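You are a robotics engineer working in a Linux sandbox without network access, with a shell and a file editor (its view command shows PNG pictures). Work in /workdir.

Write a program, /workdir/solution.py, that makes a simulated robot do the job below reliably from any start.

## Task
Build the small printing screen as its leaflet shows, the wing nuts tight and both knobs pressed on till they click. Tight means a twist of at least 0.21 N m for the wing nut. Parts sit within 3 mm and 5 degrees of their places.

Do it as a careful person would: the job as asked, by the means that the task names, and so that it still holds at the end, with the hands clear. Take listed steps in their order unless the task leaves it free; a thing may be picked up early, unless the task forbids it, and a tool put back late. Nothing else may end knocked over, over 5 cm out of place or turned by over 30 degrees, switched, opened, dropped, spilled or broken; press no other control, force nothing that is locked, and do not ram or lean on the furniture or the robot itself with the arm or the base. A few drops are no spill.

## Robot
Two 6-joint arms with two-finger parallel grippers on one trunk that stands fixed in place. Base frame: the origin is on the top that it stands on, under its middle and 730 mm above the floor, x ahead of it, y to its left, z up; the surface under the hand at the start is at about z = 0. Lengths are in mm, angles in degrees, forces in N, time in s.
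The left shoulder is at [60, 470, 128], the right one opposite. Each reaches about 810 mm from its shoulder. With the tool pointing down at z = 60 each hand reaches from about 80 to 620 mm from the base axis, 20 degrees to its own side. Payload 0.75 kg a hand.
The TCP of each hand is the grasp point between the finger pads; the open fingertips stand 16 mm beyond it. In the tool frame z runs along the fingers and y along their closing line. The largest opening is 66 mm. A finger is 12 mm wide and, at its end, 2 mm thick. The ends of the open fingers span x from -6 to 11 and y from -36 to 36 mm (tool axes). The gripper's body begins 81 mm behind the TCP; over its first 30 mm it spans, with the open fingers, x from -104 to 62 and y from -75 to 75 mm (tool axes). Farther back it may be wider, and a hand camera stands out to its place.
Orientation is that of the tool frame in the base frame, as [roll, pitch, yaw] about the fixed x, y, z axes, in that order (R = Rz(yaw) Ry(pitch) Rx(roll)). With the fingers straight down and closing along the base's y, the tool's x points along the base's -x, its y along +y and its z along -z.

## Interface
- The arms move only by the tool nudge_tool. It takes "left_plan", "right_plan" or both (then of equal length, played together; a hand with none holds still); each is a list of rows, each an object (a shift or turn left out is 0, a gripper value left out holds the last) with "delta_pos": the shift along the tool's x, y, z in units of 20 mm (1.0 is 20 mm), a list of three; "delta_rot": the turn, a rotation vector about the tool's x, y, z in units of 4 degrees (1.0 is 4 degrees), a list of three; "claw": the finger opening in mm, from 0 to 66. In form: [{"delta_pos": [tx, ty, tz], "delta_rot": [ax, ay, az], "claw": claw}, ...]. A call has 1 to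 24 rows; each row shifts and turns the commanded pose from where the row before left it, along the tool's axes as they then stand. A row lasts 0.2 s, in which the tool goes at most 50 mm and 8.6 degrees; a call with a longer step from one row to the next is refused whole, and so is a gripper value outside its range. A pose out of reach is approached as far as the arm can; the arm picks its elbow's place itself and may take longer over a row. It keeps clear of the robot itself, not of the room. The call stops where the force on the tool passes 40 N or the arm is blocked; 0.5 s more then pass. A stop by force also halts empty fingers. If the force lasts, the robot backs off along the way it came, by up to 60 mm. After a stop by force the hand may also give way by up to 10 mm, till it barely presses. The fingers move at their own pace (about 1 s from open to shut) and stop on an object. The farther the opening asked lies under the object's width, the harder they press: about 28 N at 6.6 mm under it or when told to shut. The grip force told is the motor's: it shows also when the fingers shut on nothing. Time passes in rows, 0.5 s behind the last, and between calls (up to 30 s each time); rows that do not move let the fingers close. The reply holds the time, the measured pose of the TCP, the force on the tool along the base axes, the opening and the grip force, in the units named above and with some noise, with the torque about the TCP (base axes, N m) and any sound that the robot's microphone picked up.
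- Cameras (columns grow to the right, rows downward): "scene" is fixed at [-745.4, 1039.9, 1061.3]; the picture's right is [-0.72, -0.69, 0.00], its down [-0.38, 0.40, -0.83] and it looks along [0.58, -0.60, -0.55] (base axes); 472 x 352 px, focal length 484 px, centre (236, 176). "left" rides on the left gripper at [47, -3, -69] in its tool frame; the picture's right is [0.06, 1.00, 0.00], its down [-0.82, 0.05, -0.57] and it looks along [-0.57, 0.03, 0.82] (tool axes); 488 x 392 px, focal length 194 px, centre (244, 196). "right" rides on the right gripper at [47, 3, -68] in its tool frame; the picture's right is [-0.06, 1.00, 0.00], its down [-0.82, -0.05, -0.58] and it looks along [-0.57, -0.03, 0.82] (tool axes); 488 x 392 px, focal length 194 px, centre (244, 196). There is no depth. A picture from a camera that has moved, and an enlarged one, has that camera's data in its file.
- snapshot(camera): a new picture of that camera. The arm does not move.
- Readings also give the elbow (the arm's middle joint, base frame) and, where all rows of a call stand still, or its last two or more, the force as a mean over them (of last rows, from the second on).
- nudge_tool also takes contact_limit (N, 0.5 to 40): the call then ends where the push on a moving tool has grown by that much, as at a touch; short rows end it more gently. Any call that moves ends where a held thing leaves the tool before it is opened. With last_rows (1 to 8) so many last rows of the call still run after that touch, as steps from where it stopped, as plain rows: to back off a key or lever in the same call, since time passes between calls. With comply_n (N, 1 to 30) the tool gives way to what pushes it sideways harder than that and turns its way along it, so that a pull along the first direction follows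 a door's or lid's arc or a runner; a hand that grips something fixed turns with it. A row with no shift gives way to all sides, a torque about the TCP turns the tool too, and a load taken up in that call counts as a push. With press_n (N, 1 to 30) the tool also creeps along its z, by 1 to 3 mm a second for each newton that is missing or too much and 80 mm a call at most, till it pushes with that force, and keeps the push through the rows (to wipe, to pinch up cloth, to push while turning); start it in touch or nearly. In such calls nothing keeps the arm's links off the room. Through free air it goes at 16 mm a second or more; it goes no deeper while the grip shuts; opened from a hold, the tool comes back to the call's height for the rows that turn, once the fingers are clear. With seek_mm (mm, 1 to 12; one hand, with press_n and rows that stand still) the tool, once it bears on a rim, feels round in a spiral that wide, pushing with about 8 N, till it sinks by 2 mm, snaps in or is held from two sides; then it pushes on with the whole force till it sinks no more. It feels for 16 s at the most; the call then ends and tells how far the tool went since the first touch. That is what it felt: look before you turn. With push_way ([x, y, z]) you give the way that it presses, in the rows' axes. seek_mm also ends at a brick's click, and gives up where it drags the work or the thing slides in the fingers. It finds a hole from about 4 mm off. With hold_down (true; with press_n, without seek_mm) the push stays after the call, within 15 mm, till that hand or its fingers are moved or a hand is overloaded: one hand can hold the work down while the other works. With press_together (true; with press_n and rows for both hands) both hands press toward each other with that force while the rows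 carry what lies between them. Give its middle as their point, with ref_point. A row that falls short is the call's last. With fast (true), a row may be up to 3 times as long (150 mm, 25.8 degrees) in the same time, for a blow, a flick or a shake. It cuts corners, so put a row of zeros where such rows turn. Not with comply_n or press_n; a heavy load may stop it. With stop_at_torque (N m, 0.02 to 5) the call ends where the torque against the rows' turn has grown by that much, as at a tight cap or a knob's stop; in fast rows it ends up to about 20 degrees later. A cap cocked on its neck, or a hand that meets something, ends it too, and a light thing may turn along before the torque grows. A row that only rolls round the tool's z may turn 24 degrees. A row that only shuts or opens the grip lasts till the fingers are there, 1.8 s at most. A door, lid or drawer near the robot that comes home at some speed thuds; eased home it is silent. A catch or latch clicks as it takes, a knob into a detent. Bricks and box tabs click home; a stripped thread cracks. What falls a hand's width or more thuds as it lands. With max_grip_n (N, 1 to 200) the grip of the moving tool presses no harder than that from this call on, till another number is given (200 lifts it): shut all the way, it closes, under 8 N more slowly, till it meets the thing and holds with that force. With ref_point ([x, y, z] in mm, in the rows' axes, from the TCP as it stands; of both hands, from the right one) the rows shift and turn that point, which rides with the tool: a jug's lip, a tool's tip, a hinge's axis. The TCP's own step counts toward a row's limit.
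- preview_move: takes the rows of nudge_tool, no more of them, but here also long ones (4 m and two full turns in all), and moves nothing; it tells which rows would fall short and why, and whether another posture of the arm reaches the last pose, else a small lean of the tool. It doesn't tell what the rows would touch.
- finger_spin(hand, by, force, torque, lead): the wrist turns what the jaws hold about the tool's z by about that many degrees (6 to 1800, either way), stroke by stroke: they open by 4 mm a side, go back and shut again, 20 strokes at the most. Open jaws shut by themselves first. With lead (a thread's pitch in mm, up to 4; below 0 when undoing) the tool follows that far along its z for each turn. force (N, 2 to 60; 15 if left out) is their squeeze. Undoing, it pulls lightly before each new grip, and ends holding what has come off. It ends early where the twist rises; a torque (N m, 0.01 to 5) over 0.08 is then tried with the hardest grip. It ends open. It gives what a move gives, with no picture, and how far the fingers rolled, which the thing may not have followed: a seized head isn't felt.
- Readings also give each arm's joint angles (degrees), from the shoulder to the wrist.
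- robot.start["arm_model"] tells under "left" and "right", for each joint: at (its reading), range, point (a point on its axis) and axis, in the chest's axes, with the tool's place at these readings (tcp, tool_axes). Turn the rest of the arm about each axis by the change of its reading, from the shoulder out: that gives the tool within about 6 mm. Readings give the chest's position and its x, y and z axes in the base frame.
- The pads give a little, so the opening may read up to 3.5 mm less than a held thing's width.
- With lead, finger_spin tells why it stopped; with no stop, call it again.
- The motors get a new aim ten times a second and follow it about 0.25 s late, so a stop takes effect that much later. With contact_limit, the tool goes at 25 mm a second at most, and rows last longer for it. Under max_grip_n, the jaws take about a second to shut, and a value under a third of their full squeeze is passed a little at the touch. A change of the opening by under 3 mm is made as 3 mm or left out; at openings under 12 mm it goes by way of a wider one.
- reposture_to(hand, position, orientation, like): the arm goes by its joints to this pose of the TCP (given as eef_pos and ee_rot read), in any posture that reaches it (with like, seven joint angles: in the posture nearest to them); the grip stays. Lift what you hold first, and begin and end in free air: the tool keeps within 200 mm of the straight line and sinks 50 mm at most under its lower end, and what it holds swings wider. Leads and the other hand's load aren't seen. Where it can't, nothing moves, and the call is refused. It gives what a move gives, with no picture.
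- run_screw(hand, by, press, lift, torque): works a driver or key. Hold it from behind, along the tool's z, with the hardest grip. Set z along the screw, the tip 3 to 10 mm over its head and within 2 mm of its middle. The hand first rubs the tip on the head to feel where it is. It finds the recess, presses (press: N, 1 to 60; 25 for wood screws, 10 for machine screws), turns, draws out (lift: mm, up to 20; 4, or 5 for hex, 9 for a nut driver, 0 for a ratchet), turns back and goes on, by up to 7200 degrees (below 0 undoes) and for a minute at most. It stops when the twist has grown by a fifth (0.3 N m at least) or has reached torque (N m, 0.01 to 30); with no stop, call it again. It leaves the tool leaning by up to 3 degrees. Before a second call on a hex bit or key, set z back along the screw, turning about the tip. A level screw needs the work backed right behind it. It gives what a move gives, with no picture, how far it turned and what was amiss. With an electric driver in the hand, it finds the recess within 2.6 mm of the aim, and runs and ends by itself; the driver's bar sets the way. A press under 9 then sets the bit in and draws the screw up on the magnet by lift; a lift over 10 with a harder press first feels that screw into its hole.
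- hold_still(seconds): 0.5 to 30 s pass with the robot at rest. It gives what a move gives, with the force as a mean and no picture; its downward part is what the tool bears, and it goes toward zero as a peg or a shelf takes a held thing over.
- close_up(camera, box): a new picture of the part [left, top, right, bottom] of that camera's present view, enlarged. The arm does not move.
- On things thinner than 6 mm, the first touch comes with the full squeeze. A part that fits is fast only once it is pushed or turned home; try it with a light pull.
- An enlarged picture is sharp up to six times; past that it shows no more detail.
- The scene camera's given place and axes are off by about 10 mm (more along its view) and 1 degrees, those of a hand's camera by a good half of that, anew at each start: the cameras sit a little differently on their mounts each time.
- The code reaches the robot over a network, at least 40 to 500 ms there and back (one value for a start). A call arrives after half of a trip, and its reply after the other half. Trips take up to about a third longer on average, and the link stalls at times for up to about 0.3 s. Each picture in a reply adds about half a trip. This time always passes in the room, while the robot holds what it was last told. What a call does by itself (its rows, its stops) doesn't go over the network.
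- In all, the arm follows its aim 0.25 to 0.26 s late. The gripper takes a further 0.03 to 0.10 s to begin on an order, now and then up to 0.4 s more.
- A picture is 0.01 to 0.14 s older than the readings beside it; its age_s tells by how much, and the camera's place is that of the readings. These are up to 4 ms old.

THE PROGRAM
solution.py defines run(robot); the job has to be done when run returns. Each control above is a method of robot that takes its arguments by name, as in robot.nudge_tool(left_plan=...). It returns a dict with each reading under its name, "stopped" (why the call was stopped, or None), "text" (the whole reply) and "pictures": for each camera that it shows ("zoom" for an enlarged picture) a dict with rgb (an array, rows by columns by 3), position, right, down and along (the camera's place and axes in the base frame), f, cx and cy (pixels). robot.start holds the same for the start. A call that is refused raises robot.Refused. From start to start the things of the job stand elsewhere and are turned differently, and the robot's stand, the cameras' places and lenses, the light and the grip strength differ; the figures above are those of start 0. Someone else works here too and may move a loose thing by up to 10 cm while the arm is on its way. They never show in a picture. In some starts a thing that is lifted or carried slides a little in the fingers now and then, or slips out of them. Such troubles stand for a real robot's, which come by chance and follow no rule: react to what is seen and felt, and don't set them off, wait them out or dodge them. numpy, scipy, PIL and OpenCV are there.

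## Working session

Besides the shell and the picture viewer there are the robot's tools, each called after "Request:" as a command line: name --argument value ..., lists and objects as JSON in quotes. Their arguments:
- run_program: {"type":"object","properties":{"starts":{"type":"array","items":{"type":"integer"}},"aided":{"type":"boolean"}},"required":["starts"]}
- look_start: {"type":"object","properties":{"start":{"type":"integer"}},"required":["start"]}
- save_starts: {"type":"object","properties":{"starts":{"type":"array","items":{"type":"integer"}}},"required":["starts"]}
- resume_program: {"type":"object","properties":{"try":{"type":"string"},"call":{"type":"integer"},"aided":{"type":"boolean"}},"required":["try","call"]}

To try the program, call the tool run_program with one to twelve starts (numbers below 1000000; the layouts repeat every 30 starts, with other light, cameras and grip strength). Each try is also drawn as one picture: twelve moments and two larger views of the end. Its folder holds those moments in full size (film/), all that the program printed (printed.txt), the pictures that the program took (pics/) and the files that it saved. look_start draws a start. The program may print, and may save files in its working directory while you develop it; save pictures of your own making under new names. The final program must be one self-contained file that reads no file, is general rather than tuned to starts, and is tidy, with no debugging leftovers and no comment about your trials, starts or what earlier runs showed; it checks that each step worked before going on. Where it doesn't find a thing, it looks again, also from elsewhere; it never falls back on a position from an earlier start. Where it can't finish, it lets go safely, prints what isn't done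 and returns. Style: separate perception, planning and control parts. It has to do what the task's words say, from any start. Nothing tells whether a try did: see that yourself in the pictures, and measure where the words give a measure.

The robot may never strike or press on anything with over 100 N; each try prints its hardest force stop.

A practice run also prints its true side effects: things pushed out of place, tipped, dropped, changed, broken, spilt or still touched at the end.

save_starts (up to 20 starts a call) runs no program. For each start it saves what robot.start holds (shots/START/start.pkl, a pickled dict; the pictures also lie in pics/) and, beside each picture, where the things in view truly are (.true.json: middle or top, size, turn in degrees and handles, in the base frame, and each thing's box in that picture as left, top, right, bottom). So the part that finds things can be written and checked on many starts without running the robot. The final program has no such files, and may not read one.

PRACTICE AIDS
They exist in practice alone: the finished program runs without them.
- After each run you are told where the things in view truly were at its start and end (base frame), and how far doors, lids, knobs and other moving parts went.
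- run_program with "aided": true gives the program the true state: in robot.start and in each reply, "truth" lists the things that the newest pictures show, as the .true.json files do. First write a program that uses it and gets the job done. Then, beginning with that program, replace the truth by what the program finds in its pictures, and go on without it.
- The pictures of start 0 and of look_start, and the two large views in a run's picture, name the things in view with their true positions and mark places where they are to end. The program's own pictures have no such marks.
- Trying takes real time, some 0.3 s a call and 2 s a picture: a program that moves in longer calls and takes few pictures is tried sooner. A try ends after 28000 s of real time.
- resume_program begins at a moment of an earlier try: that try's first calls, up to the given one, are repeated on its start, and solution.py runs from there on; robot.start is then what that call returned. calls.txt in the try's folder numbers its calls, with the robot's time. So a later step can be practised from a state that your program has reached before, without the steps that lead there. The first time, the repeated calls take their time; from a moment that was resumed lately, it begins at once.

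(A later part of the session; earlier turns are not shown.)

View /workdir/pics/m.png

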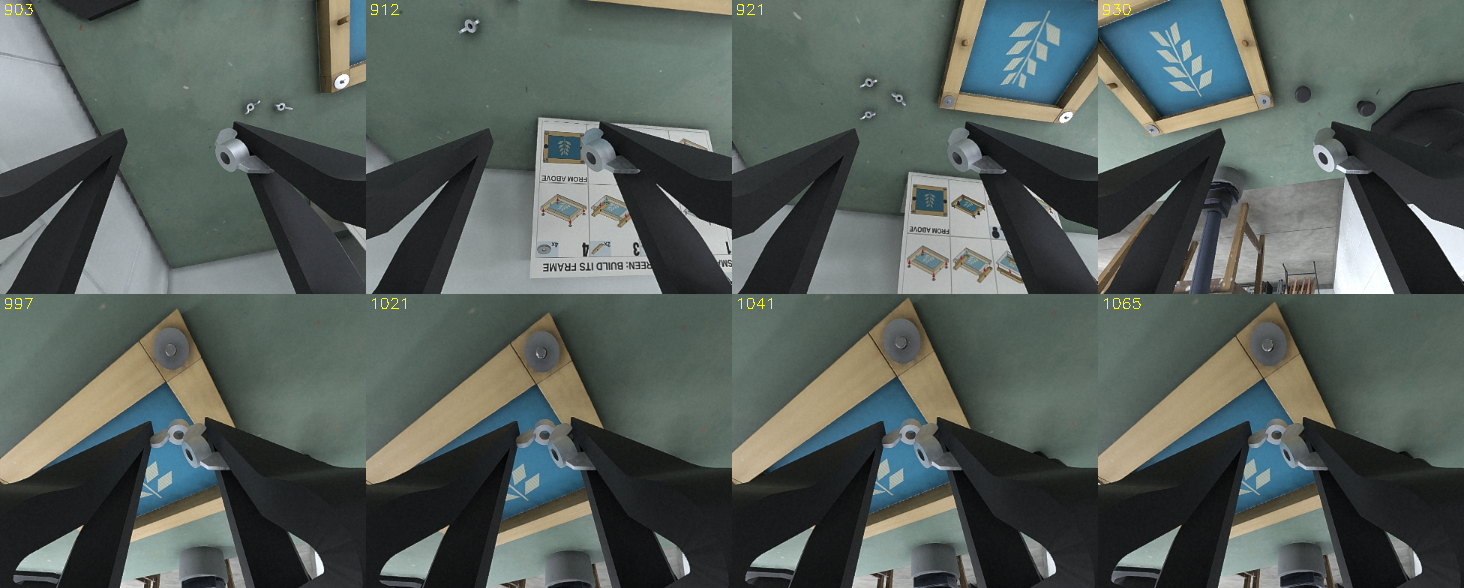

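```bash
cd /workdir/dev; sed -n 1,140p ../src/g_grips.py; cat > t49.py <<'E'
from rp import *
from sol import *
import cv2
run='072_start54'
run='071_start54'
n=[m for m in calls(run) if calls(run)[m][0]=='snapshot' and calls(run)[m][1]['camera']=='right' and 60<m<150][-3]
P=pic(run,n); P=P.relative_to(P.tool)
im=cv2.resize((255*(P.rgb[...,::-1]/255.)**.5).astype(np.uint8),None,fx=4,fy=4,interpolation=cv2.INTER_CUBIC)
for s in (1,-1):
  for z in (15.5,10,5,0,-5,-10,-20):
    y=33+np.interp(z,(-58,-8,15.5),(7,2.2,0))
    for x in (-3,3.5,10):
        u=P.project(np.array([x,s*y,z]))*4; cv2.circle(im,tuple(int(v) for v in u),2,(0,0,255),-1)
    cv2.putText(im,str(z),(int(u[0])+5,int(u[1])),0,.4,(0,255,255))
cv2.imwrite('/workdir/pics/m.png',im[560:1200,500:1500])
E
python3 t49.py
```

```text
# ======================================================================================
# Planning: how to take a part
# ======================================================================================

CARRY_HEIGHT = 62.0
LEANS = (0, 12, -12, 22, -22, 32, -32, 40)
ALL_ROUND = range(0, 360, 30)
PAD_OUTLINE = np.array([(-15.6, 0, -24.7), (-1.2, 0, 15.3), (8.6, 0, 15.6), (16.2, 0, -24.4)])
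HAND_SKIN = np.array([(x, y, z) for x in np.linspace(-104, 62, 8) for y in np.linspace(-75, 75, 7) for z in (-81, -112)]
                     + [(x, y, z) for x, z in ((65, -70), (88, -78)) for y in (-22, 0, 22)], float)


@functools.lru_cache(maxsize=64)
def finger_skin(opening):
    """Points on the fingers' inner and outer edges, the tips' first."""
    points = []
    for back in (0, 6, 12, 18, 26, 36, 50):
        for x in (-1.2 - 0.36 * back, PAD_MIDDLE, 8.6 + 0.19 * back):
            points += [(x, way * (opening / 2 + y), FINGERTIP - back) for way in (1, -1) for y in (0, 1.6 + 0.47 * back)]
    return np.array(points)


def fingertips(opening):
    return finger_skin(opening)[:12]


def pinch(point, yaw, lean, low):
    """The tool's pose with its lowest corner at height `low` and the point midway across the pads."""
    outline = apply(tool_pose((0, 0, 0), 0, lean), PAD_OUTLINE)
    k = outline[:, 2].argmin()
    height = outline[k, 2] + max(point[2] - low, 2.0)
    across = [np.interp(height, edge[:, 2], edge[:, 0]) for edge in (outline[k:], outline[k::-1])]
    return tool_pose((point[0], point[1], low) - rot_z(yaw) @ (np.mean(across), 0, outline[k, 2]), yaw, lean)


def turned_about(point, R):
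    return pose(R, point - R @ point)


class Grip:
    """A way to take a part: the part's pose in the tool's frame, its width there, and the opening before.

    A grip that is `only_to_shift` is not good enough for mounting, and in a `rough` one the part turns as
    the fingers shut. With `touch` the tips go down to the floor.
    """

    def __init__(self, held, width, cost, only_to_shift=False, touch=False, spare=12, rough=False):
        self.held, self.width, self.opening, self.cost = held, width, width + spare, cost
        self.only_to_shift, self.touch, self.rough = only_to_shift, touch, rough

    def holds(self, gap):
        """Whether the shut fingers' gap is that of the part in this grip."""
        if self.only_to_shift:
            return 1 < gap < self.opening - 4
        return self.width - 7 < gap < self.width + 2.5

    def tool_for(self, T):
        return T @ inverse(self.held)


def squared(kind, held):
    """A part's pose in the tool's frame once the pads have centred it and, if it has flats, squared it up."""
    middle = apply(held, BAR_MIDDLE if kind in BARS else kind.middle)
    if kind in BARS:
        face = max((held[:3, 1], held[:3, 2]), key=lambda axis: abs(axis[1]))
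        held = turned_about(middle, rot_of(np.degrees(np.cross(face * np.sign(face[1]), (0, 1, 0))))) @ held
    return shift(y=-middle[1]) @ held


def lean_cost(lean):
    """Leaning is worse where it lowers the camera, whose view then grazes the work."""
    return 0.7 * lean if lean > 0 else -0.3 * lean


def bar_grips(T, floor):
    """By two opposite faces; a bar that is propped on its peg takes a hand banked to match."""
    face, width = (T[:3, 1], 28) if abs(T[2, 2]) > 0.8 else (T[:3, 2], 20)
    slant, grips = np.degrees(np.arctan(face[2] / (face @ unit(np.cross(UP, T[:3, 0]))))), []
    leans, banks = (LEANS, (-24, -14, 14, 24)) if abs(slant) < 22 else ((), (slant, 0.75 * slant, 0.5 * slant))
    for flip, offset in itertools.product((0, 180), (0, 20, -20, 40, -40, 60, -60)):
        point = apply(T, BAR_MIDDLE + (offset, 0, 0))
        low = max(point[2] - 6.5, floor + 3.5)
        for lean in leans:
            tool = pinch(point, yaw_of(T) + flip, lean, low)
            grips.append(Grip(inverse(tool) @ T, width, lean_cost(lean) + 0.008 * offset ** 2, abs(offset) > 40))
        for bank in banks:
            askew = abs(bank - slant)
            tool = turned_about(point, rot_of(bank * T[:3, 0])) @ pinch(point, yaw_of(T) + flip, 0, low)
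            tool = shift(z=low - 2 - apply(tool, fingertips(width + 15))[:, 2].min()) @ tool
            grips.append(Grip(inverse(tool) @ T, width + 3 + 3 * (askew > 15), 40 + askew + 0.008 * offset ** 2, True))
    return grips


def wing_grips(T, floor):
    """A nut by the tips of its wings; upright, also on the wrist's axis, to be turned.

    A wing that is down on the floor takes a hand banked halfway to match, with its fingers' ends nearly flat.
    """
    tips, upright, grips = apply(T, WING_TIPS), tilt_of(T) < 20, []
    point = np.r_[tips.mean(0)[:2], tips[:, 2].min()]
    low = max(point[2] - (9.5 if upright else 6), floor - 0.5)
    bank = 0.5 * np.degrees(np.arcsin(T[2, 0])) * (abs(T[2, 0]) > 0.15 and not upright)
    banking = turned_about(tips[tips[:, 2].argmin()], rot_of(bank * unit(np.cross(T[:3, 0], UP))))
    for flip, lean in itertools.product((90, -90), LEANS):
        spins = upright and lean == 0
        tool = banking @ pinch(point, yaw_of(T) + flip, lean, low) @ shift(x=2.5 * spins)
        tool = shift(z=max(low - apply(tool, fingertips(40))[:, 2].min(), 0) * bool(bank)) @ tool
        cost = 0.3 * abs(lean) + 4 * max(abs(lean) - 12, 0) * (low < floor)
        grips.append(Grip(inverse(tool) @ T, 33, cost, not spins, low < floor, 7 if bank else 12))
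    return grips


def nut_grips(T, floor):
    """By its wings, or failing that by its boss; lying, above the wings, between which a finger would stick."""
    boss, lying = apply(T, (0, 0, 4)), abs(T[2, 2]) < 0.7
    grips = wing_grips(T, floor)
    for flip, lean in itertools.product((0, 180), LEANS):
        tool = pinch(boss, yaw_of(T) + flip, lean, boss[2] + 3 if lying else floor + 2)
        grips.append(Grip(inverse(tool) @ T, 9 if lying else 14, 40 + 20 * lying + 0.3 * abs(lean), True, spare=22))
    return grips


def knob_grips(T, floor):
    """By its head. Its tilt shows only where the camera sees its foot, which it doesn't from straight above."""
    head, grips = apply(T, (0, 0, 23)), []
    yaws = ALL_ROUND if abs(T[2, 2]) > 0.8 else heading(T[:3, 2]) + np.array([0, 180])
    for yaw, lean in itertools.product(yaws, LEANS):
        tool = pinch(head, yaw, lean, max(head[2] - 9, floor + 2))
        grips.append(Grip(inverse(tool) @ T, 28, 0.6 * abs(lean), lean < -15))
    return grips


def washer_grips(T, floor, rest):
    """By its rim: across the rail that it lies on, or, where it is tilted, at the ends of its level diameter."""
    middle, both_ways = apply(T, WASHER.middle), np.array([0, 180])
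    if tilt_of(T) > 14:
        yaws, low, touch = heading(T[:3, 2]) + both_ways, max(middle[2] - 5, floor), False
    elif floor == RAIL_TOP and T[2, 3] > RAIL_TOP - 4:
        yaws, low, touch = yaw_of(rest) + both_ways, T[2, 3] - 1.4, False
    else:
```

View /workdir/pics/m.png

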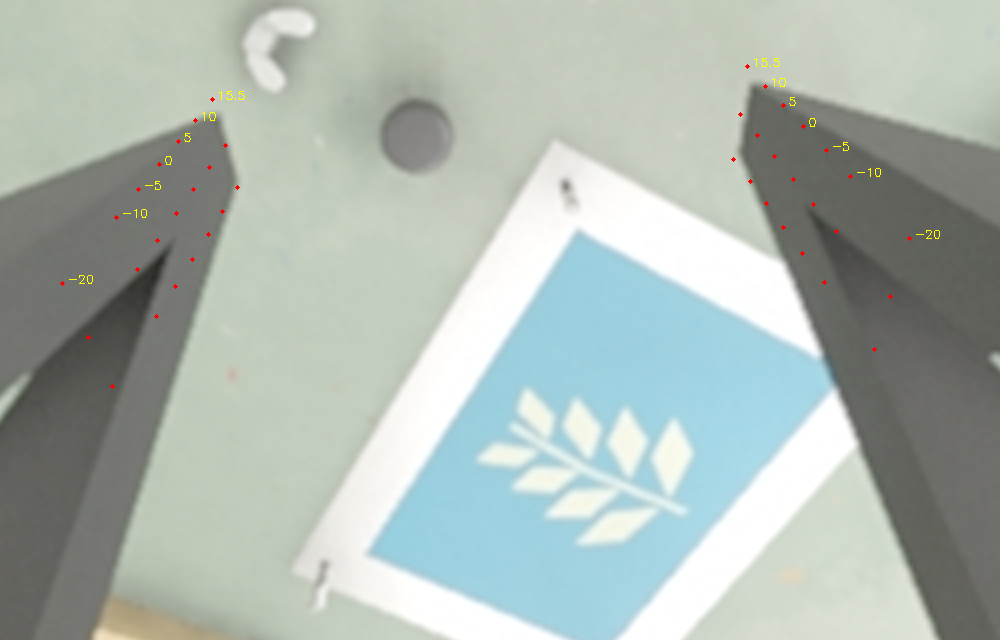

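```bash
cd /workdir; sed -n '/^def strain/,$p' src/g_grips.py; grep -n "cvtColor\|def grey\|def opened" src/*.py
```

```text
def strain(room, side, tool, rise=CARRY_HEIGHT, opening=30):
    """How awkward it is to come down to a pose from `rise` above it; infinite where that can't be done."""
    q = room.posture(side, tool, 3, opening)
    if q is None or room.posture(side, shift(z=rise) @ tool, 3, opening) is None:
        return np.inf
    from_stop = INWARD_STOP - inward_turn(side, q - room.joint_offsets[side])
    if from_stop < 3 - room.daring / 6:
        return np.inf
    wrist = 0.03 * abs(q[5]) + 0.03 * abs(q[3]) + 0.08 * max(32 - q[4], 0) ** 2
    return max(7 - from_stop, 0) + 0.2 * max(60 - q[2], 0) + wrist + 3 * room.intrusion(tool, fingertips(opening))


def crowding(tool, opening, blocks):
    """A cost for fingers or hand that come near other things; infinite where they would touch."""
    hand, fingers = apply(tool, HAND_SKIN), apply(tool, finger_skin(opening))
    gap = min(gap_to_blocks(fingers, blocks), gap_to_blocks(hand[hand[:, 2] < 70], blocks) - 3)
    return np.inf if gap < 1 else 2.0 * max(7 - gap, 0)


def viewing_pose(room, side, p, height):
    """The cost and the tool's pose for the easiest look down on a point with the hand's camera."""
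    options = []
    for turn, lean in itertools.product((0, 45, -45, 90, -90, 135, -135, 180), (0, 15, -15, 30, 42)):
        tool = tool_pose(p, bearing(side, p) + turn, lean)
        tool = tool @ shift(-12, 0, (height - p[2]) / tool[2, 2])
        options.append((strain(room, side, tool, 15, 66) + 0.3 * abs(lean) + 0.02 * abs(turn), tool))
    return min(options, key=lambda option: option[0])
src/e_map.py:35:def opened(mask, width):
```

```bash
cd /workdir; cat >> src/e_detect.py <<'E'


def greys(pictures):
    return np.array([cv2.cvtColor(picture.rgb, cv2.COLOR_RGB2GRAY) for picture in pictures])


def finger_shade(pictures):
    """The brightest grey of each pixel that the empty, wide open fingers fill in these pictures; elsewhere 255."""
    shade = cv2.dilate(greys(pictures).max(0), np.ones((5, 5), np.uint8)).astype(int)
    return np.where(shade < 105, shade, 255)


def laden_finger(shade, pictures):
    """The finger (1 or -1 along the tool's y) in whose hollow these pictures show a bright part, else 0."""
    columns = np.nonzero(np.median(greys(pictures), axis=0) > shade + 25)[1]
    return int(np.sign(np.median(columns) - shade.shape[1] / 2)) if len(columns) > 220 else 0
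E
python3 - <<'E'
import sys; sys.path.insert(0,'/workdir/dev')
from ed import *
sub('g_plan.py','''    def turning_arm(self, panel, seat, spare=0.0):
''','''    def tipping_poses(self, side, up):
        """Poses low over a free spot through which the open hand rolls till this level direction of it points upward."""
        part, body = Part(NUT, shift(*sweet_spot(side))), np.vstack([fingertips(66), Room.HAND])
        for spot, _, _ in self.free_places(part, self.handy_spots(side, part), None):
            ways = []
            for yaw in ALL_ROUND:
                tools = [tool_pose((*spot, 0), yaw) @ pose(rot_of(angle * unit(np.cross(UP, up)))) for angle in (0, 32, 64, 95)]
                tools = [shift(z=56 - apply(tool, body)[:, 2].min()) @ tool for tool in tools]
                ways.append((sum(strain(self.room, side, tool, 20, 66) for tool in tools), tools))
            cost, tools = min(ways, key=lambda way: way[0])
            if cost < 60:
                return tools
        raise Blocked("there is no room to tip the hand")

    def turning_arm(self, panel, seat, spare=0.0):
''')
sub('i_skills.py','''        self.parked = False

    # ---- moving ----
''','''        self.parked, self.shade = False, None

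    # ---- moving ----
''')
sub('i_skills.py','''    def pull_panel(self, bar, grip, goal):
''','''    def tip_out(self, tools):
        """Rolls the open hand through these poses and back, so that a part falls out of a finger's hollow."""
        self.travel(tools[0], 66)
        for tool in tools[1:] + tools[-2::-1]:
            self.arm.line(tool, rest=2)

    def pull_panel(self, bar, grip, goal):
''')
sub('j_job.py','''        pictures = [picture for side in SHOULDER for picture in self.pictures_from(side, survey_poses(side, SURVEY_VIEWS, vary))]
        outer = survey_poses("right", OUTER_VIEWS, vary)
''','''        pictures, outer = [], survey_poses("right", OUTER_VIEWS, vary)
        for side in SHOULDER:
            own = self.pictures_from(side, survey_poses(side, SURVEY_VIEWS, vary))
            self.check_fingers(side, own)
            pictures += own
''')
sub('j_job.py','''    def survey(self):
''','''    def check_fingers(self, side, pictures):
        """Tips out a part that has slipped into a finger's hollow; the first pictures tell how the empty fingers look."""
        hand = self.hands[side]
        if len(pictures) < 5 or not self.tipping_slants:
            return
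        hand.shade = finger_shade(pictures) if hand.shade is None else hand.shade
        finger = laden_finger(hand.shade, pictures)
        if finger:
            hand.tip_out(self.planner.tipping_poses(side, np.array([self.tipping_slants.pop(0), finger, 0])))
            raise Missed("a part hung in a finger")

    def survey(self):
''')
sub('j_job.py','''        self.surveys, self.suspects, self.vain_places = 0, [], []
''','''        self.surveys, self.suspects, self.vain_places = 0, [], []
        self.tipping_slants = [0, 0.2, -1, 1, 0]
''')
E
python3 dev/build.py lib; cd dev; cat > t46.py <<'E'
from rp import *
from sol import *
np.set_printoptions(precision=0,suppress=True)
job=job_at('071_start54',1139)
for side in SHOULDER:
  for f in (1,-1):
    for s in (0,-1,1):
        T=job.planner.tipping_poses(side,np.array([s,f,0]))
        print(side,f,s,T[-1][:3,3],(T[-1][2,:3]*10),[solve_joints(side,t)[3:] for t in T])
E
python3 t46.py
```

```text
left 1 0 [370. 270. 141.] [-0. 10.  1.] [array([ 0., 61., -3.]), array([ 31.,  74., -31.]), array([ 52.,  93., -47.]), array([ 70., 114., -49.])]
left 1 -1 [370. 270. 151.] [-7.  7.  1.] [array([  0.,  61., -33.]), array([ 36.,  65., -67.]), array([ 61.,  83., -90.]), array([ 79., 106., -97.])]
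left 1 1 [370. 270. 171.] [7. 7. 1.] [array([-0., 61., 57.]), array([36., 65., 23.]), array([60., 84.,  3.]), array([ 79., 106.,  -3.])]
left -1 0 [370. 270. 141.] [ -0. -10.   1.] [array([ 0., 61., -3.]), array([-33.,  71.,  28.]), array([-55.,  89.,  46.]), array([-73., 111.,  51.])]
left -1 -1 [370. 270. 151.] [-7. -7.  1.] [array([-0., 61., 27.]), array([-37.,  62.,  63.]), array([-64.,  79.,  90.]), array([-82., 102.,  98.])]
left -1 1 [370. 270. 171.] [ 7. -7.  1.] [array([  0.,  61., -63.]), array([-37.,  62., -27.]), array([-64.,  80.,  -3.]), array([-83., 103.,   5.])]
right 1 0 [ 370. -210.  141.] [-0. 10.  1.] [array([-0., 64., 10.]), array([ 35.,  68., -20.]), array([ 61.,  84., -42.]), array([ 80., 106., -48.])]
right 1 -1 [ 370. -210.  151.] [-7.  7.  1.] [array([  0.,  64., -20.]), array([ 38.,  59., -55.]), array([ 70.,  73., -87.]), array([ 90.,  97., -97.])]
right 1 1 [ 370. -210.  171.] [7. 7. 1.] [array([-0., 64., 40.]), array([31., 77., 15.]), array([53., 98.,  4.]), array([ 75., 117.,   6.])]
right -1 0 [ 370. -210.  141.] [ -0. -10.   1.] [array([  0.,  64., -20.]), array([-37.,  62.,  13.]), array([-67.,  77.,  42.]), array([-86., 100.,  52.])]
right -1 -1 [ 370. -210.  151.] [-7. -7.  1.] [array([-0., 64., 40.]), array([-33.,  71.,  69.]), array([-58.,  88.,  87.]), array([-78., 109.,  90.])]
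right -1 1 [ 370. -210.  171.] [ 7. -7.  1.] [array([  0.,  64., -50.]), array([-34.,  71., -21.]), array([-58.,  90.,  -6.]), array([-79., 110.,  -3.])]
```

```bash
cd /workdir; python3 - <<'E'
import sys; sys.path.insert(0,'/workdir/dev')
from ed import *
sub('g_plan.py','''        raise Blocked("there is no room to tip the hand")
''','''        return None
''')
sub('g_plan.py','''rolls till this level direction of it points upward."""''','''rolls till the direction `up` of it points upward, or None."""''')
sub('j_job.py','''        if finger:
            hand.tip_out(self.planner.tipping_poses(side, np.array([self.tipping_slants.pop(0), finger, 0])))
''','''        tools = finger and self.planner.tipping_poses(side, np.array([self.tipping_slants.pop(0), finger, 0]))
        if tools:
            hand.tip_out(tools)
''')
E
python3 dev/build.py lib; cd dev; cat > t50.py <<'E'
from rp import *
from sol import *
import base64,zlib,pickle
run=sys.argv[1]; C=calls(run); job=job_at(run,200); S={}
for side in SHOULDER:
    ns=[]; last=None
    for n in sorted(C):
        if 'left_finger_gap' in C[n][2]: last=C[n][2]
        if C[n][0]=='snapshot' and C[n][1]['camera']==side and 60<n<150 and 195<last[side+'_eef_pos'][2]<250 and last[side+'_finger_gap']>64: ns.append(n)
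    S[side]=finger_shade([pic(run,n,job) for n in ns[-11:]]).astype(np.uint8); print(side,len(ns))
open('t_lodge.py','w').write(f'''def run(robot):
    job=restored(); job.tipping_slants=[0,.2,-1,1,0]
    import pickle,zlib,base64
    S=pickle.loads(zlib.decompress(base64.b64decode({base64.b64encode(zlib.compress(pickle.dumps(S)))!r})))
    for side in SHOULDER: job.hands[side].shade=S[side].astype(int)
    job.room.clutter=distances(np.zeros(GRID.shape[:2],bool))
    for k in range(5):
        try:
            job.come_free(); job.survey(); break
        except Missed as e: print(e); note('SETBACK',e)
''')
E
python3 t50.py 070_start48; cd ..; ls runs/070_start48/ck_09*; python3 dev/build.py runs/070_start48/ck_0933_wingnut.bin dev/t_lodge.py dev/wrap.py
```

```text
left 11
right 12
runs/070_start48/ck_0933_wingnut.bin
runs/070_start48/ck_0937_wingnut.bin
resume 070_start48 call 933
```

Request:
resume_program --try "070_start48" --call 933

```text
start 48: the program ran to its end; ended at 1776 s after 463 calls; force stops 0; side effects: jig can tipped; jig can was pushed out of place; picture: runs/073_start48/film.png
truly, at the start (base frame, mm): stencil panel middle [276.0, -34.0, 15.0], turned -86.0 degrees; long frame bar middle [261.0, 157.0, 10.0], turned 179.0 degrees; short frame bar middle [473.0, -85.0, 16.0], turned 63.0 degrees; long frame bar middle [228.0, 242.0, 10.0], turned -177.0 degrees; short frame bar middle [376.0, -268.0, 16.0], turned -172.0 degrees; washer middle [273.0, 420.0, 18.0], turned -57.0 degrees; washer middle [306.0, 370.0, 18.0], turned -57.0 degrees; washer middle [331.0, 458.0, 18.0], turned -57.0 degrees; washer middle [364.0, 408.0, 18.0], turned -57.0 degrees; lifting knob middle [199.0, -227.0, 15.0], turned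 -179.0 degrees; lifting knob middle [151.0, -341.0, 15.0], turned 11.0 degrees; wing nut middle [566.0, -230.0, 7.0], turned 132.0 degrees; wing nut middle [323.0, -342.0, 7.0], turned -149.0 degrees; washer rest middle [318.0, 414.0, 9.0], turned -57.0 degrees; screen leaflet middle [665.0, 30.0, 133.0], turned -88.0 degrees; glue can nozzle middle [450.0, 568.0, 147.0], slid to -0.0 (shut 0.0, open 3.0)
truly, at the end (base frame, mm): stencil panel middle [278.0, -36.0, 15.0], turned -86.0 degrees; long frame bar middle [364.0, -31.0, 12.0], turned 94.0 degrees; short frame bar middle [270.0, 80.0, 18.0], turned 4.0 degrees; long frame bar middle [192.0, -42.0, 12.0], turned 94.0 degrees; short frame bar middle [285.0, -152.0, 18.0], turned -176.0 degrees; washer middle [372.0, -146.0, 23.0], turned -113.0 degrees; washer middle [184.0, 73.0, 23.0], turned -175.0 degrees; washer middle [200.0, -158.0, 23.0], turned -19.0 degrees; washer middle [356.0, 85.0, 23.0], turned -140.0 degrees; lifting knob middle [199.0, -227.0, 15.0], turned -179.0 degrees; lifting knob middle [151.0, -341.0, 15.0], turned 11.0 degrees; wing nut middle [371.0, -289.0, 9.0], turned -61.0 degrees; wing nut middle [432.0, -289.0, 9.0], turned -61.0 degrees; wing nut middle [388.0, -235.0, 9.0], turned -120.0 degrees; wing nut middle [303.0, -249.0, 7.0], turned -68.0 degrees; washer rest middle [318.0, 414.0, 9.0], turned -57.0 degrees
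truly, parts that move: glue can nozzle slides from 0 (shut) to 3 (open) mm: -0 at the start, -0 to -0 on the way, -0 at the end
a part hung in a finger
a part hung in a finger
a part hung in a finger
a part hung in a finger
a part hung in a finger
```

```bash
cd /workdir/dev; cat > t48.py <<'E'
from rp import *
import cv2
run=sys.argv[1]; C=calls(run)
fs=sorted((f for f in glob.glob(folder(run)+'/pics/*.png') if not os.path.basename(f).startswith('000_')),key=lambda f:int(os.path.basename(f).split('_')[0]))
ns=[m for m in C if C[m][0] in('snapshot','close_up')]; file=dict(zip(ns[::-1],fs[::-1]))
sel=[n for n in ns if C[n][0]=='snapshot' and C[n][1]['camera']=='right']
sel=(sel[0::11]+sel[10::11]+sel)[:8]; sel.sort()
ims=[]
for n in sel:
    im=cv2.resize(cv2.imread(file[n]),(366,294)); cv2.putText(im,str(n),(3,14),0,.5,(0,255,255)); ims.append(im)
cv2.imwrite('/workdir/pics/m.png',np.vstack([np.hstack(ims[:4]),np.hstack(ims[4:8])]))
E
python3 t48.py 073_start48; ./n.sh 073_start48; grep -n "heard\|thud" ../runs/073_start48/replies.txt | cut -c1-250 | head
```

```text
1024 SETBACK a part hung in a finger
1117 SETBACK a part hung in a finger
1208 SETBACK a part hung in a finger
1303 SETBACK a part hung in a finger
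1396 SETBACK a part hung in a finger
```

View /workdir/pics/m.png

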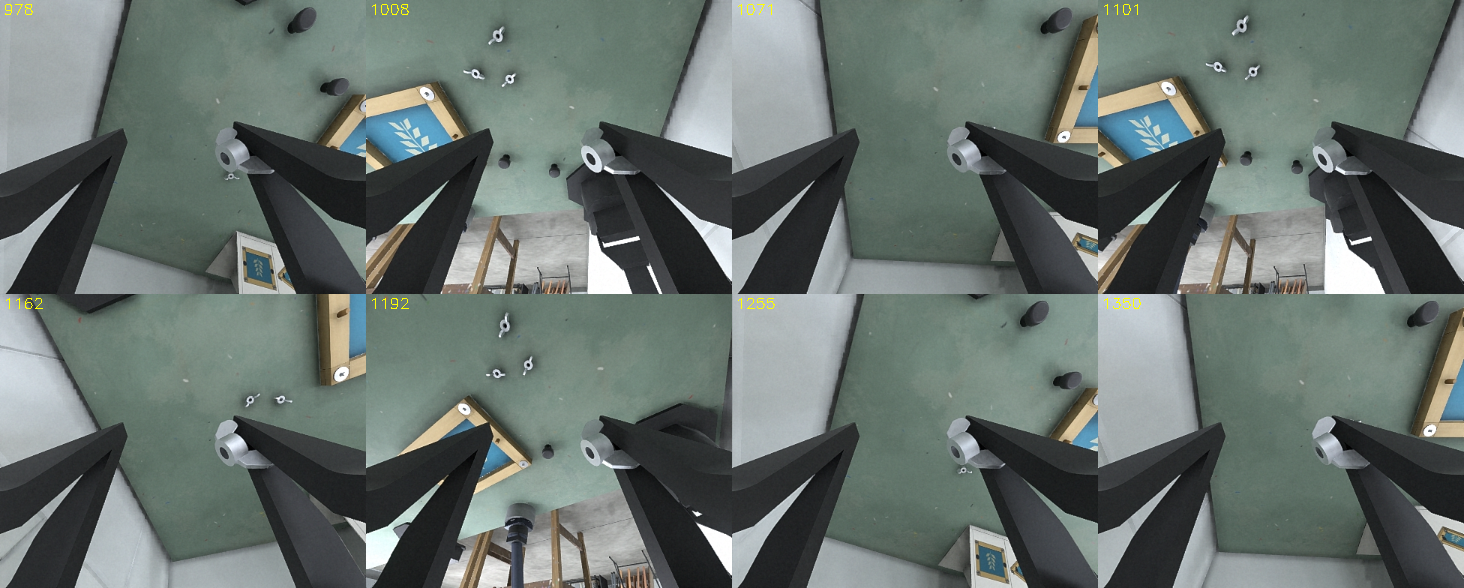

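```bash
cd /workdir; cat > dev/t_lodge2.py <<'E'
def run(robot):
    job=restored(); hand=job.hand('right'); arm=hand.arm
    job.room.clutter=distances(np.zeros(GRID.shape[:2],bool))
    tools=job.planner.tipping_poses('right',np.array([0,1,0]))
    hand.travel(tools[0],66)
    for t in tools[1:]: arm.line(t,rest=2)
    keep('a',arm.look())
    for d in ((0,0,-50),(0,50,0),(0,0,-90),(0,90,0),(60,0,0),(0,70,-70)):
        d=np.array(d)/20
        r=arm.play([{"delta_pos":(w*d).tolist()} for w in (1,0,-1,0)*3],fast=True); note(d,r); keep('a',arm.look())
    for t in tools[-2::-1]: arm.line(t,rest=2)
    keep('a',arm.look())
E
python3 dev/build.py runs/070_start48/ck_0933_wingnut.bin dev/t_lodge2.py dev/wrap.py
```

```text
resume 070_start48 call 933
```

Request:
resume_program --try "070_start48" --call 933

```text
start 48: the program ran to its end; ended at 1275 s after 30 calls; force stops 0; side effects: jig can tipped; jig can was pushed out of place; picture: runs/074_start48/film.png
truly, at the start (base frame, mm): stencil panel middle [276.0, -34.0, 15.0], turned -86.0 degrees; long frame bar middle [261.0, 157.0, 10.0], turned 179.0 degrees; short frame bar middle [473.0, -85.0, 16.0], turned 63.0 degrees; long frame bar middle [228.0, 242.0, 10.0], turned -177.0 degrees; short frame bar middle [376.0, -268.0, 16.0], turned -172.0 degrees; washer middle [273.0, 420.0, 18.0], turned -57.0 degrees; washer middle [306.0, 370.0, 18.0], turned -57.0 degrees; washer middle [331.0, 458.0, 18.0], turned -57.0 degrees; washer middle [364.0, 408.0, 18.0], turned -57.0 degrees; lifting knob middle [199.0, -227.0, 15.0], turned -179.0 degrees; lifting knob middle [151.0, -341.0, 15.0], turned 11.0 degrees; wing nut middle [566.0, -230.0, 7.0], turned 132.0 degrees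; wing nut middle [323.0, -342.0, 7.0], turned -149.0 degrees; washer rest middle [318.0, 414.0, 9.0], turned -57.0 degrees; screen leaflet middle [665.0, 30.0, 133.0], turned -88.0 degrees; glue can nozzle middle [450.0, 568.0, 147.0], slid to -0.0 (shut 0.0, open 3.0)
truly, at the end (base frame, mm): stencil panel middle [278.0, -36.0, 15.0], turned -86.0 degrees; long frame bar middle [364.0, -31.0, 12.0], turned 94.0 degrees; short frame bar middle [270.0, 80.0, 18.0], turned 4.0 degrees; long frame bar middle [192.0, -42.0, 12.0], turned 94.0 degrees; short frame bar middle [285.0, -152.0, 18.0], turned -176.0 degrees; washer middle [372.0, -146.0, 23.0], turned -113.0 degrees; washer middle [184.0, 73.0, 23.0], turned -175.0 degrees; washer middle [200.0, -158.0, 23.0], turned -19.0 degrees; washer middle [356.0, 85.0, 23.0], turned -140.0 degrees; lifting knob middle [199.0, -227.0, 15.0], turned -179.0 degrees; lifting knob middle [151.0, -341.0, 15.0], turned 11.0 degrees; wing nut middle [371.0, -289.0, 9.0], turned -61.0 degrees; wing nut middle [432.0, -289.0, 9.0], turned -61.0 degrees; wing nut middle [388.0, -235.0, 9.0], turned -120.0 degrees; wing nut middle [297.0, -256.0, 9.0], turned -20.0 degrees; washer rest middle [318.0, 414.0, 9.0], turned -57.0 degrees
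truly, parts that move: glue can nozzle slides from 0 (shut) to 3 (open) mm: -0 at the start, -0 to -0 on the way, -0 at the end
```

```bash
cd /workdir; R=$(ls runs | tail -1); grep -v "^[0-9]* nudge.*n=[0-9] " runs/$R/replies.txt | cut -c1-220; python3 dev/ks.py $R 0 9999 '*'
```

```text
935 nudge r t=1231.2 n=20  p=[324.6, -254.7, 77.8] F=[1.8, 0.8, 2.6] M=[-0.08, 0.21, 0.02] gap=65.6 0.0 
936 repos r t=1232.1 n=0 {'position': [325.3475627814728, -254.10334653474408, 79.98617278852021], 'orientation': [176.63553817889115, -2.0470904283085254, -153.6192074609872]} p=[324.4, -254.8, 77.5] F=[2.0, 1.4, 2.6] M
939 nudge r t=1236.6 n=11  p=[332.7, -249.8, 97.6] F=[0.1, 1.0, 2.0] M=[-0.06, -0.18, -0.03] gap=65.6 0.0 
941 nudge r t=1239.8 n=11  p=[342.1, -253.5, 109.3] F=[-3.7, 0.7, -0.3] M=[-0.17, -0.08, -0.06] gap=65.6 0.1 
943 nudge r t=1243.0 n=11  p=[346.0, -260.6, 156.4] F=[1.2, 0.9, 1.7] M=[-0.18, -0.04, -0.07] gap=65.6 0.1 
945 nudge r t=1246.5 n=12 {'fast': True} p=[344.7, -258.0, 151.8] F=[5.3, 0.1, -4.3] M=[0.09, 0.04, 0.21] gap=65.6 0.1 
# [ 0.   0.  -2.5] False
947 nudge r t=1250.0 n=12 {'fast': True} p=[346.0, -261.1, 158.1] F=[0.4, -0.8, 2.1] M=[0.17, 0.09, 0.07] gap=65.6 0.1 
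# [0.  2.5 0. ] False
949 nudge r t=1253.5 n=12 {'fast': True} p=[350.4, -256.5, 150.9] F=[5.3, -0.3, -4.1] M=[0.11, 0.04, 0.17] gap=65.6 0.1 
# [ 0.   0.  -4.5] False
951 nudge r t=1257.1 n=12 {'fast': True} p=[346.7, -260.6, 163.1] F=[2.3, 0.7, 2.4] M=[0.18, 0.08, 0.09] gap=65.6 0.0 
# [0.  4.5 0. ] False
953 nudge r t=1260.6 n=12 {'fast': True} p=[340.5, -259.9, 158.2] F=[-4.3, -0.9, 1.2] M=[0.1, 0.05, 0.13] gap=65.6 0.2 
# [3. 0. 0.] False
955 nudge r t=1264.1 n=12 {'fast': True} p=[344.4, -258.3, 160.7] F=[1.2, -0.8, 3.2] M=[0.07, 0.04, 0.17] gap=65.6 0.4 
# [ 0.   3.5 -3.5] False
958 nudge r t=1267.6 n=11  p=[342.1, -253.2, 109.6] F=[6.0, 0.2, -3.5] M=[0.15, 0.11, 0.1] gap=65.6 0.0 
960 nudge r t=1270.8 n=11  p=[332.9, -249.6, 98.5] F=[2.1, 1.0, -2.9] M=[0.09, 0.17, 0.1] gap=65.6 0.1 
962 nudge r t=1274.0 n=11  p=[324.9, -255.7, 73.1] F=[-1.7, -0.7, -0.5] M=[0.05, 0.0, -0.01] gap=65.6 0.0 
8
```

View /workdir/pics/m.png

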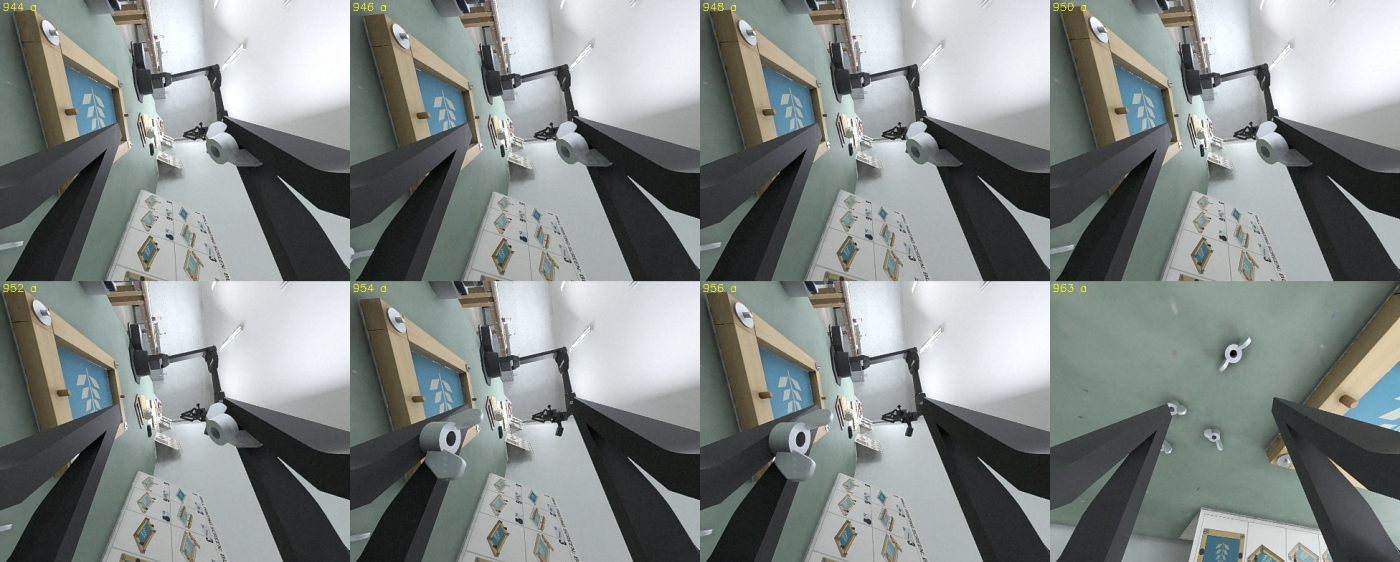

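```bash
cd /workdir; python3 - <<'E'
import sys; sys.path.insert(0,'/workdir/dev')
from ed import *
sub('g_plan.py','''DETOUR_COST, AWKWARD_COST = 12, 14
''','''SHAKES = np.diag([55.0, 55.0, 70.0])
DETOUR_COST, AWKWARD_COST = 12, 14
''')
sub('g_plan.py','''                ways.append((sum(strain(self.room, side, tool, 20, 66) for tool in tools), tools))
''','''                shaken = [shift(*shake) @ tools[-1] for shake in SHAKES]
                ways.append((sum(strain(self.room, side, tool, 20, 66) for tool in tools + shaken), tools))
''')
sub('g_plan.py','''            if cost < 60:
                return tools''','''            if cost < 90:
                return tools''')
method('i_skills.py','tip_out','''    def tip_out(self, tools):
        """Rolls the open hand through these poses, shakes it and rolls it back, so that a part falls out of a finger."""
        self.travel(tools[0], 66)
        for tool in tools[1:]:
            self.arm.line(tool)
        for shake in np.tile(SHAKES, (3, 1)):
            self.arm.shake(shake)
        for tool in tools[-2::-1]:
            self.arm.line(tool)
''')
sub('h_arm.py','''    def relax(self):
''','''    def shake(self, step):
        """Goes quickly to and fro by this shift."""
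        row = self.command[:3, :3].T @ step / 20
        stopped = self.play([{"delta_pos": (way * row).tolist()} for way in (1, 0, -1, 0) * 3], fast=True)
        if stopped:
            raise Blocked(stopped)

    def relax(self):
''')
sub('j_job.py','[0, 0.2, -1, 1, 0]','[0, 0, -1, 1, 0, 0]')
E
sed -n '/def tip_out/,/def pull_panel/p' src/i_skills.py; python3 dev/build.py lib; (cd dev; python3 t46.py | cut -c1-60); sed -i 's/\[0,.2,-1,1,0\]/[0,0,-1,1,0,0]/' dev/t_lodge.py dev/t50.py; python3 dev/build.py runs/070_start48/ck_0933_wingnut.bin dev/t_lodge.py dev/wrap.py
```

```text
    def tip_out(self, tools):
        """Rolls the open hand through these poses, shakes it and rolls it back, so that a part falls out of a finger."""
        self.travel(tools[0], 66)
        for tool in tools[1:]:
            self.arm.line(tool)
        for shake in np.tile(SHAKES, (3, 1)):
            self.arm.shake(shake)
        for tool in tools[-2::-1]:
            self.arm.line(tool)

    def pull_panel(self, bar, grip, goal):
left 1 0 [370. 270. 141.] [-0. 10.  1.] [array([ 0., 61., -3
left 1 -1 [370. 270. 151.] [-7.  7.  1.] [array([  0.,  61.,
left 1 1 [370. 270. 171.] [7. 7. 1.] [array([-0., 61., 57.])
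left -1 0 [370. 270. 141.] [ -0. -10.   1.] [array([  0.,  6
left -1 -1 [370. 270. 151.] [-7. -7.  1.] [array([ 0., 61., 
left -1 1 [370. 270. 171.] [ 7. -7.  1.] [array([  0.,  61.,
right 1 0 [ 370. -210.  141.] [-0. 10.  1.] [array([-0., 64.
right 1 -1 [ 370. -210.  151.] [-7.  7.  1.] [array([  0.,  
right 1 1 [ 370. -210.  171.] [7. 7. 1.] [array([-0., 64., 7
right -1 0 [ 370. -210.  141.] [ -0. -10.   1.] [array([  0.
right -1 -1 [ 370. -210.  151.] [-7. -7.  1.] [array([-0., 6
right -1 1 [ 370. -210.  171.] [ 7. -7.  1.] [array([  0.,  
resume 070_start48 call 933
```

Request:
resume_program --try "070_start48" --call 933

```text
start 48: the program ran to its end; ended at 1444 s after 177 calls; force stops 0; side effects: jig can tipped; jig can was pushed out of place; picture: runs/075_start48/film.png
truly, at the start (base frame, mm): stencil panel middle [276.0, -34.0, 15.0], turned -86.0 degrees; long frame bar middle [261.0, 157.0, 10.0], turned 179.0 degrees; short frame bar middle [473.0, -85.0, 16.0], turned 63.0 degrees; long frame bar middle [228.0, 242.0, 10.0], turned -177.0 degrees; short frame bar middle [376.0, -268.0, 16.0], turned -172.0 degrees; washer middle [273.0, 420.0, 18.0], turned -57.0 degrees; washer middle [306.0, 370.0, 18.0], turned -57.0 degrees; washer middle [331.0, 458.0, 18.0], turned -57.0 degrees; washer middle [364.0, 408.0, 18.0], turned -57.0 degrees; lifting knob middle [199.0, -227.0, 15.0], turned -179.0 degrees; lifting knob middle [151.0, -341.0, 15.0], turned 11.0 degrees; wing nut middle [566.0, -230.0, 7.0], turned 132.0 degrees; wing nut middle [323.0, -342.0, 7.0], turned -149.0 degrees; washer rest middle [318.0, 414.0, 9.0], turned -57.0 degrees; screen leaflet middle [665.0, 30.0, 133.0], turned -88.0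 degrees; glue can nozzle middle [450.0, 568.0, 147.0], slid to -0.0 (shut 0.0, open 3.0)
truly, at the end (base frame, mm): stencil panel middle [278.0, -36.0, 15.0], turned -86.0 degrees; long frame bar middle [364.0, -31.0, 12.0], turned 94.0 degrees; short frame bar middle [270.0, 80.0, 18.0], turned 4.0 degrees; long frame bar middle [192.0, -42.0, 12.0], turned 94.0 degrees; short frame bar middle [285.0, -152.0, 18.0], turned -176.0 degrees; washer middle [372.0, -146.0, 23.0], turned -113.0 degrees; washer middle [184.0, 73.0, 23.0], turned -175.0 degrees; washer middle [200.0, -158.0, 23.0], turned -19.0 degrees; washer middle [356.0, 85.0, 23.0], turned -140.0 degrees; lifting knob middle [199.0, -227.0, 15.0], turned -179.0 degrees; lifting knob middle [151.0, -341.0, 15.0], turned 11.0 degrees; wing nut middle [371.0, -289.0, 9.0], turned -61.0 degrees; wing nut middle [432.0, -289.0, 9.0], turned -61.0 degrees; wing nut middle [388.0, -235.0, 9.0], turned -120.0 degrees; wing nut middle [294.0, -252.0, 9.0], turned -29.0 degrees; washer rest middle [318.0, 414.0, 9.0], turned -57.0 degrees
truly, parts that move: glue can nozzle slides from 0 (shut) to 3 (open) mm: -0 at the start, -0 to -0 on the way, -0 at the end
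a part hung in a finger
```

```bash
cd /workdir; R=$(ls runs | tail -1); dev/n.sh $R 0 9999 200
```

```text
1033 SETBACK a part hung in a finger
1109 panel again [0.85, 0.76, 0.76, 0.75, 0.84] [-1.1 0.2 -0.1 -0 0 -0]
1109 spots 0.65[150 -344] 0.62[202 -226] 0.41[392 -232] 0.39[436 -286] 0.39[376 -288] 0.38[298 -250] 0.16[320 440] 0.14[568 -518] 0.08[266 -132]
1109 survey [278.4 -34.6] -85.73 wall -580.0 knob[150 -344 15] knob[202 -226 15] wing nut[391 -232 10] wing nut[436 -286 10] wing nut[376 -287 10] wing nut[298 -250 9]
```

```bash
cd /workdir; grep -h -o "leant on[^]]*" runs/071*/replies.txt | cut -c1-200 | sort | uniq -c | head; python3 dev/st.py 071 2>&1 | tail -20 | cut -c1-200; dev/n.sh 071_start58 0 99999 170 | grep -B7 -A1 "SETBACK" | cut -c1-190
```

```text
8 runs
long 16 [(1, 10), (2, 2), (3, 1), (6, 2), (7, 1)]
short 16 [(1, 9), (2, 4), (3, 1), (4, 2)]
washer 32 [(1, 23), (2, 4), (3, 2), (5, 2), (6, 1)]
wing 33 [(1, 28), (2, 2), (3, 2), (5, 1)]
knob 14 [(1, 13), (2, 1)]
7 ('wing', 'no wing nut is in sight and within reach')
3 ('wing', 'stopped in row  (right hand): the held thing left the tool; ')
3 ('wing', 'a wing nut sits askew in the fingers')
1 ('washer', 'stopped in row  (left hand): the held thing left the tool; t')
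1 ('short', 'no short bar is in sight and within reach')
1 ('long', 'stopped in row  (left hand): the held thing left the tool; t')
1 ('washer', 'a washer is not where it was')
1 ('wing', 'no clear way to a pose')
300 inspect right wing nut [254 44 11] washer [-13.4 -2.7 1.4] 78.49
300 shift left [237.1 9.1] -167.47 -> [290 0] -100.0 3
304 fits wing nut 0.00 wing nut 0.35 washer 0.33 washer 0.77
304 inspect right wing nut [214 12 11] washer [-8.1 -6.7 1.3] 89.8
304 shift left [237.1 9.1] -167.47 -> [290 0] -100.0 3
309 transfer left washer [209.5 41.7 10.5] tilt 91.98 -> None [370.6 271.1 11.1] 91.98 cost 84.68 leans 180.0 180.0
313 check washer 0.46 156 [1.6 2.9 0.4 -0.2 -0.1 0.4]
313 SETBACK a washer is not where it was
397 panel again [0.75, 0.74, 0.68, 0.73, 0.79] [-0.1 1.4 -0.2 0.3 0.4 -0.2]
--
1242 panel 0.8 202 [1.2 -0.8 -0.5 -0 -0.3 1.1]
1242 check wing nut 0.83 295 [-0.2 -0.5 0.6 -0.2 0.2 18]
1242 sits True [-0.2 -0.5 0.6 1.3 0.3 -131.7]
1251 fits knob 0.94 knob 0.00
1251 inspect right knob [302 -536 15] knob [1.6 5.8 -0.4] 0.28
1255 fits knob 0.79 knob 0.55
1255 inspect right knob [590 -360 15] knob [-10 1.3 -1.8] 0.4
1255 SETBACK no wing nut is in sight and within reach
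1338 panel again [0.83, 0.71, 0.76, 0.65, 0.63] [0.7 -0.1 1.6 -0.4 -0 0.3]
--
1381 settled 1 0.58 [-0.3 0.1 -0.1 0.3 0.1 -0.2]
1382 at grip [1.3 -0 1.8 0.4 -0.3 -0.1]
1383 gripped 31.7 24.6 [1.1 -0.1 1.8 0.4 -0.4 -0.2]
1389 panel 0.78 154 [-0.3 0.4 1.1 0.4 -0.1 0.4]
1389 hold 0.83 450 [-1.1 -3.2 -2.7 9.3 -0.2 -0.1]
1389 depth 0.98 [0.1 -0.1 0.7]
1389 pins 1 0.91 175 [0.2 0.1 0 0 0 0]
1389 SETBACK a wing nut sits askew in the fingers
1397 hold 0.9 285 [0.1 0 -0.1 -0.1 0.2 0]
--
1843 check wing nut 0.8 285 [0.4 -0.1 -0.1 -0.2 -0.2 0.2]
1850 settled 6 1.0 [-0.1 0.2 -0.3 0.1 0.2 -0]
1862 twist 13.0 -0.03 [0.0, 0.09, 0.19, 0.16, 0.28, 0.25, 0.22, 0.33, 0.29, 0.4, 0.39]
1862 turned 37.48 13.0 0.39 [0.9, 0.6, -0.7]
1870 panel 0.77 157 [-3.1 -0.3 1.6 -0.2 -0.3 1]
1870 check wing nut 0.81 291 [0 0.3 -0.5 0.5 0.6 19.5]
1870 sits True [0 0.3 -0.5 -0 0.4 -36.5]
1870 SETBACK no clear way to a pose
1955 panel again [0.7, 0.71, 0.65, 0.8, 0.75] [-0.3 2.4 -1.8 0.9 -0.4 0.2]
```

```bash
cd /workdir; dev/n.sh 071_start58 100 420 190 | grep -E "survey|inspect|transfer|shift|SETB|spots" | cut -c1-260; grep -A12 "^1868 \|^1867 " runs/071_start58/replies.txt | cut -c1-200 | head -20
```

```text
145 spots 0.65[590 -356] 0.65[302 -538] 0.59[268 352] 0.59[196 354] 0.59[268 292] 0.57[196 294] 0.56[444 -558] 0.51[208 -202] 0.49[474 -328] 0.48[120 -332] 0.35[206 34] 0.29[254 44] 0.26[214
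151 spots 0.65[302 -536] 0.65[590 -356] 0.59[268 352] 0.59[196 354] 0.59[268 292] 0.57[196 294] 0.54[444 -558] 0.52[474 -328] 0.51[208 -202] 0.47[120 -332] 0.35[206 34] 0.30[254 44] 0.26[214
151 survey [236.5 10.1] -167.79 wall -686.0 long bar[474 -48 11] long bar[395 216 9] short bar[411 -376 18] short bar[383 -240 17] knob[302 -536 15] knob[590 -356 15] washer[268 352 18] wash
154 transfer left long bar [394.5 215.9 8.7] tilt 0.75 -> 1 [218.3 94.2 2] 0.0 cost 3.53 leans 180.0 179.25
194 transfer right long bar [473.7 -47.7 10.8] tilt 0.58 -> 0 [252.4 -71.9 2.7] 0.58 cost 10.96 leans 168.0 167.46
253 transfer right short bar [383.1 -239.6 16.8] tilt 0.36 -> 1 [349.2 34.6 2.3] 0.61 cost 7.89 leans 180.0 179.21
291 shift left [237.1 9.1] -167.47 -> [290 0] -100.0 3
296 inspect right wing nut [206 34 11] washer [3.5 7.7 -0.5] 91.98
296 shift left [237.1 9.1] -167.47 -> [290 0] -100.0 3
300 inspect right wing nut [254 44 11] washer [-13.4 -2.7 1.4] 78.49
300 shift left [237.1 9.1] -167.47 -> [290 0] -100.0 3
304 inspect right wing nut [214 12 11] washer [-8.1 -6.7 1.3] 89.8
304 shift left [237.1 9.1] -167.47 -> [290 0] -100.0 3
309 transfer left washer [209.5 41.7 10.5] tilt 91.98 -> None [370.6 271.1 11.1] 91.98 cost 84.68 leans 180.0 180.0
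313 SETBACK a washer is not where it was
397 spots 0.65[302 -536] 0.64[590 -360] 0.60[196 296] 0.59[270 354] 0.59[268 294] 0.58[198 356] 0.56[444 -558] 0.49[208 -202] 0.45[120 -332] 0.40[474 -326] 0.31[206 32] 0.26[214 12] 0.21[254
397 survey [237 10.5] -167.63 wall -686.0 short bar[411 -376 17] knob[302 -536 15] knob[590 -360 15] washer[196 296 18] washer[270 354 18] washer[268 294 18] washer[198 356 18] wing nut[444 
397 transfer right short bar [411.3 -376.2 16.5] tilt 0.28 -> None [370 -290 0] 0.0 cost 59.33 leans 180.0 179.72
1868 nudge l t=2651.3 n=12  p=[419.7, 103.3, 129.2] F=[0.2, 0.2, -4.0] M=[-0.16, -0.11, -0.01] gap=0.0 18.9 
1870 nudge l t=2654.6 n=12  p=[361.8, 398.6, 229.8] F=[6.3, -1.2, 1.3] M=[0.0, -0.1, -0.01] gap=0.0 18.9 
# panel 0.77 157 [-3.1 -0.3  1.6 -0.2 -0.3  1. ]
# check wing nut 0.81 291 [ 0.   0.3 -0.5  0.5  0.6 19.5]
# sits True [  0.    0.3  -0.5  -0.    0.4 -36.5]
# SETBACK no clear way to a pose 
1873 nudge r t=2656.9 n=2  p=[276.9, -127.2, 81.9] F=[0.4, 0.5, -1.9] M=[0.04, -0.06, -0.03] gap=55.9 0.0 
1875 nudge r t=2659.2 n=7  p=[277.2, -127.0, 130.7] F=[0.0, 1.1, -3.2] M=[0.19, -0.08, 0.02] gap=55.9 0.0 
1877 nudge r t=2663.8 n=19  p=[367.3, -389.6, 229.4] F=[4.2, 1.1, 0.5] M=[0.01, -0.17, 0.0] gap=55.9 0.0 
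1878 nudge l t=2666.5 n=2  p=[360.6, 399.1, 229.7] F=[2.3, 0.2, 0.9] M=[0.03, 0.12, -0.02] gap=66.0 0.0 
1880 nudge l t=2668.9 n=8  p=[335.7, 414.8, 222.6] F=[-4.5, 0.8, -2.9] M=[0.04, -0.18, 0.03] gap=66.0 0.1 
1883 nudge l t=2671.3 n=6  p=[433.3, 395.3, 219.7] F=[-6.2, 2.0, -2.7] M=[-0.04, 0.16, -0.01] gap=66.0 0.0 
1886 nudge l t=2673.6 n=6  p=[521.1, 376.9, 218.1] F=[-7.0, 1.7, -1.7] M=[-0.01, 0.14, 0.06] gap=66.0 0.1 
```

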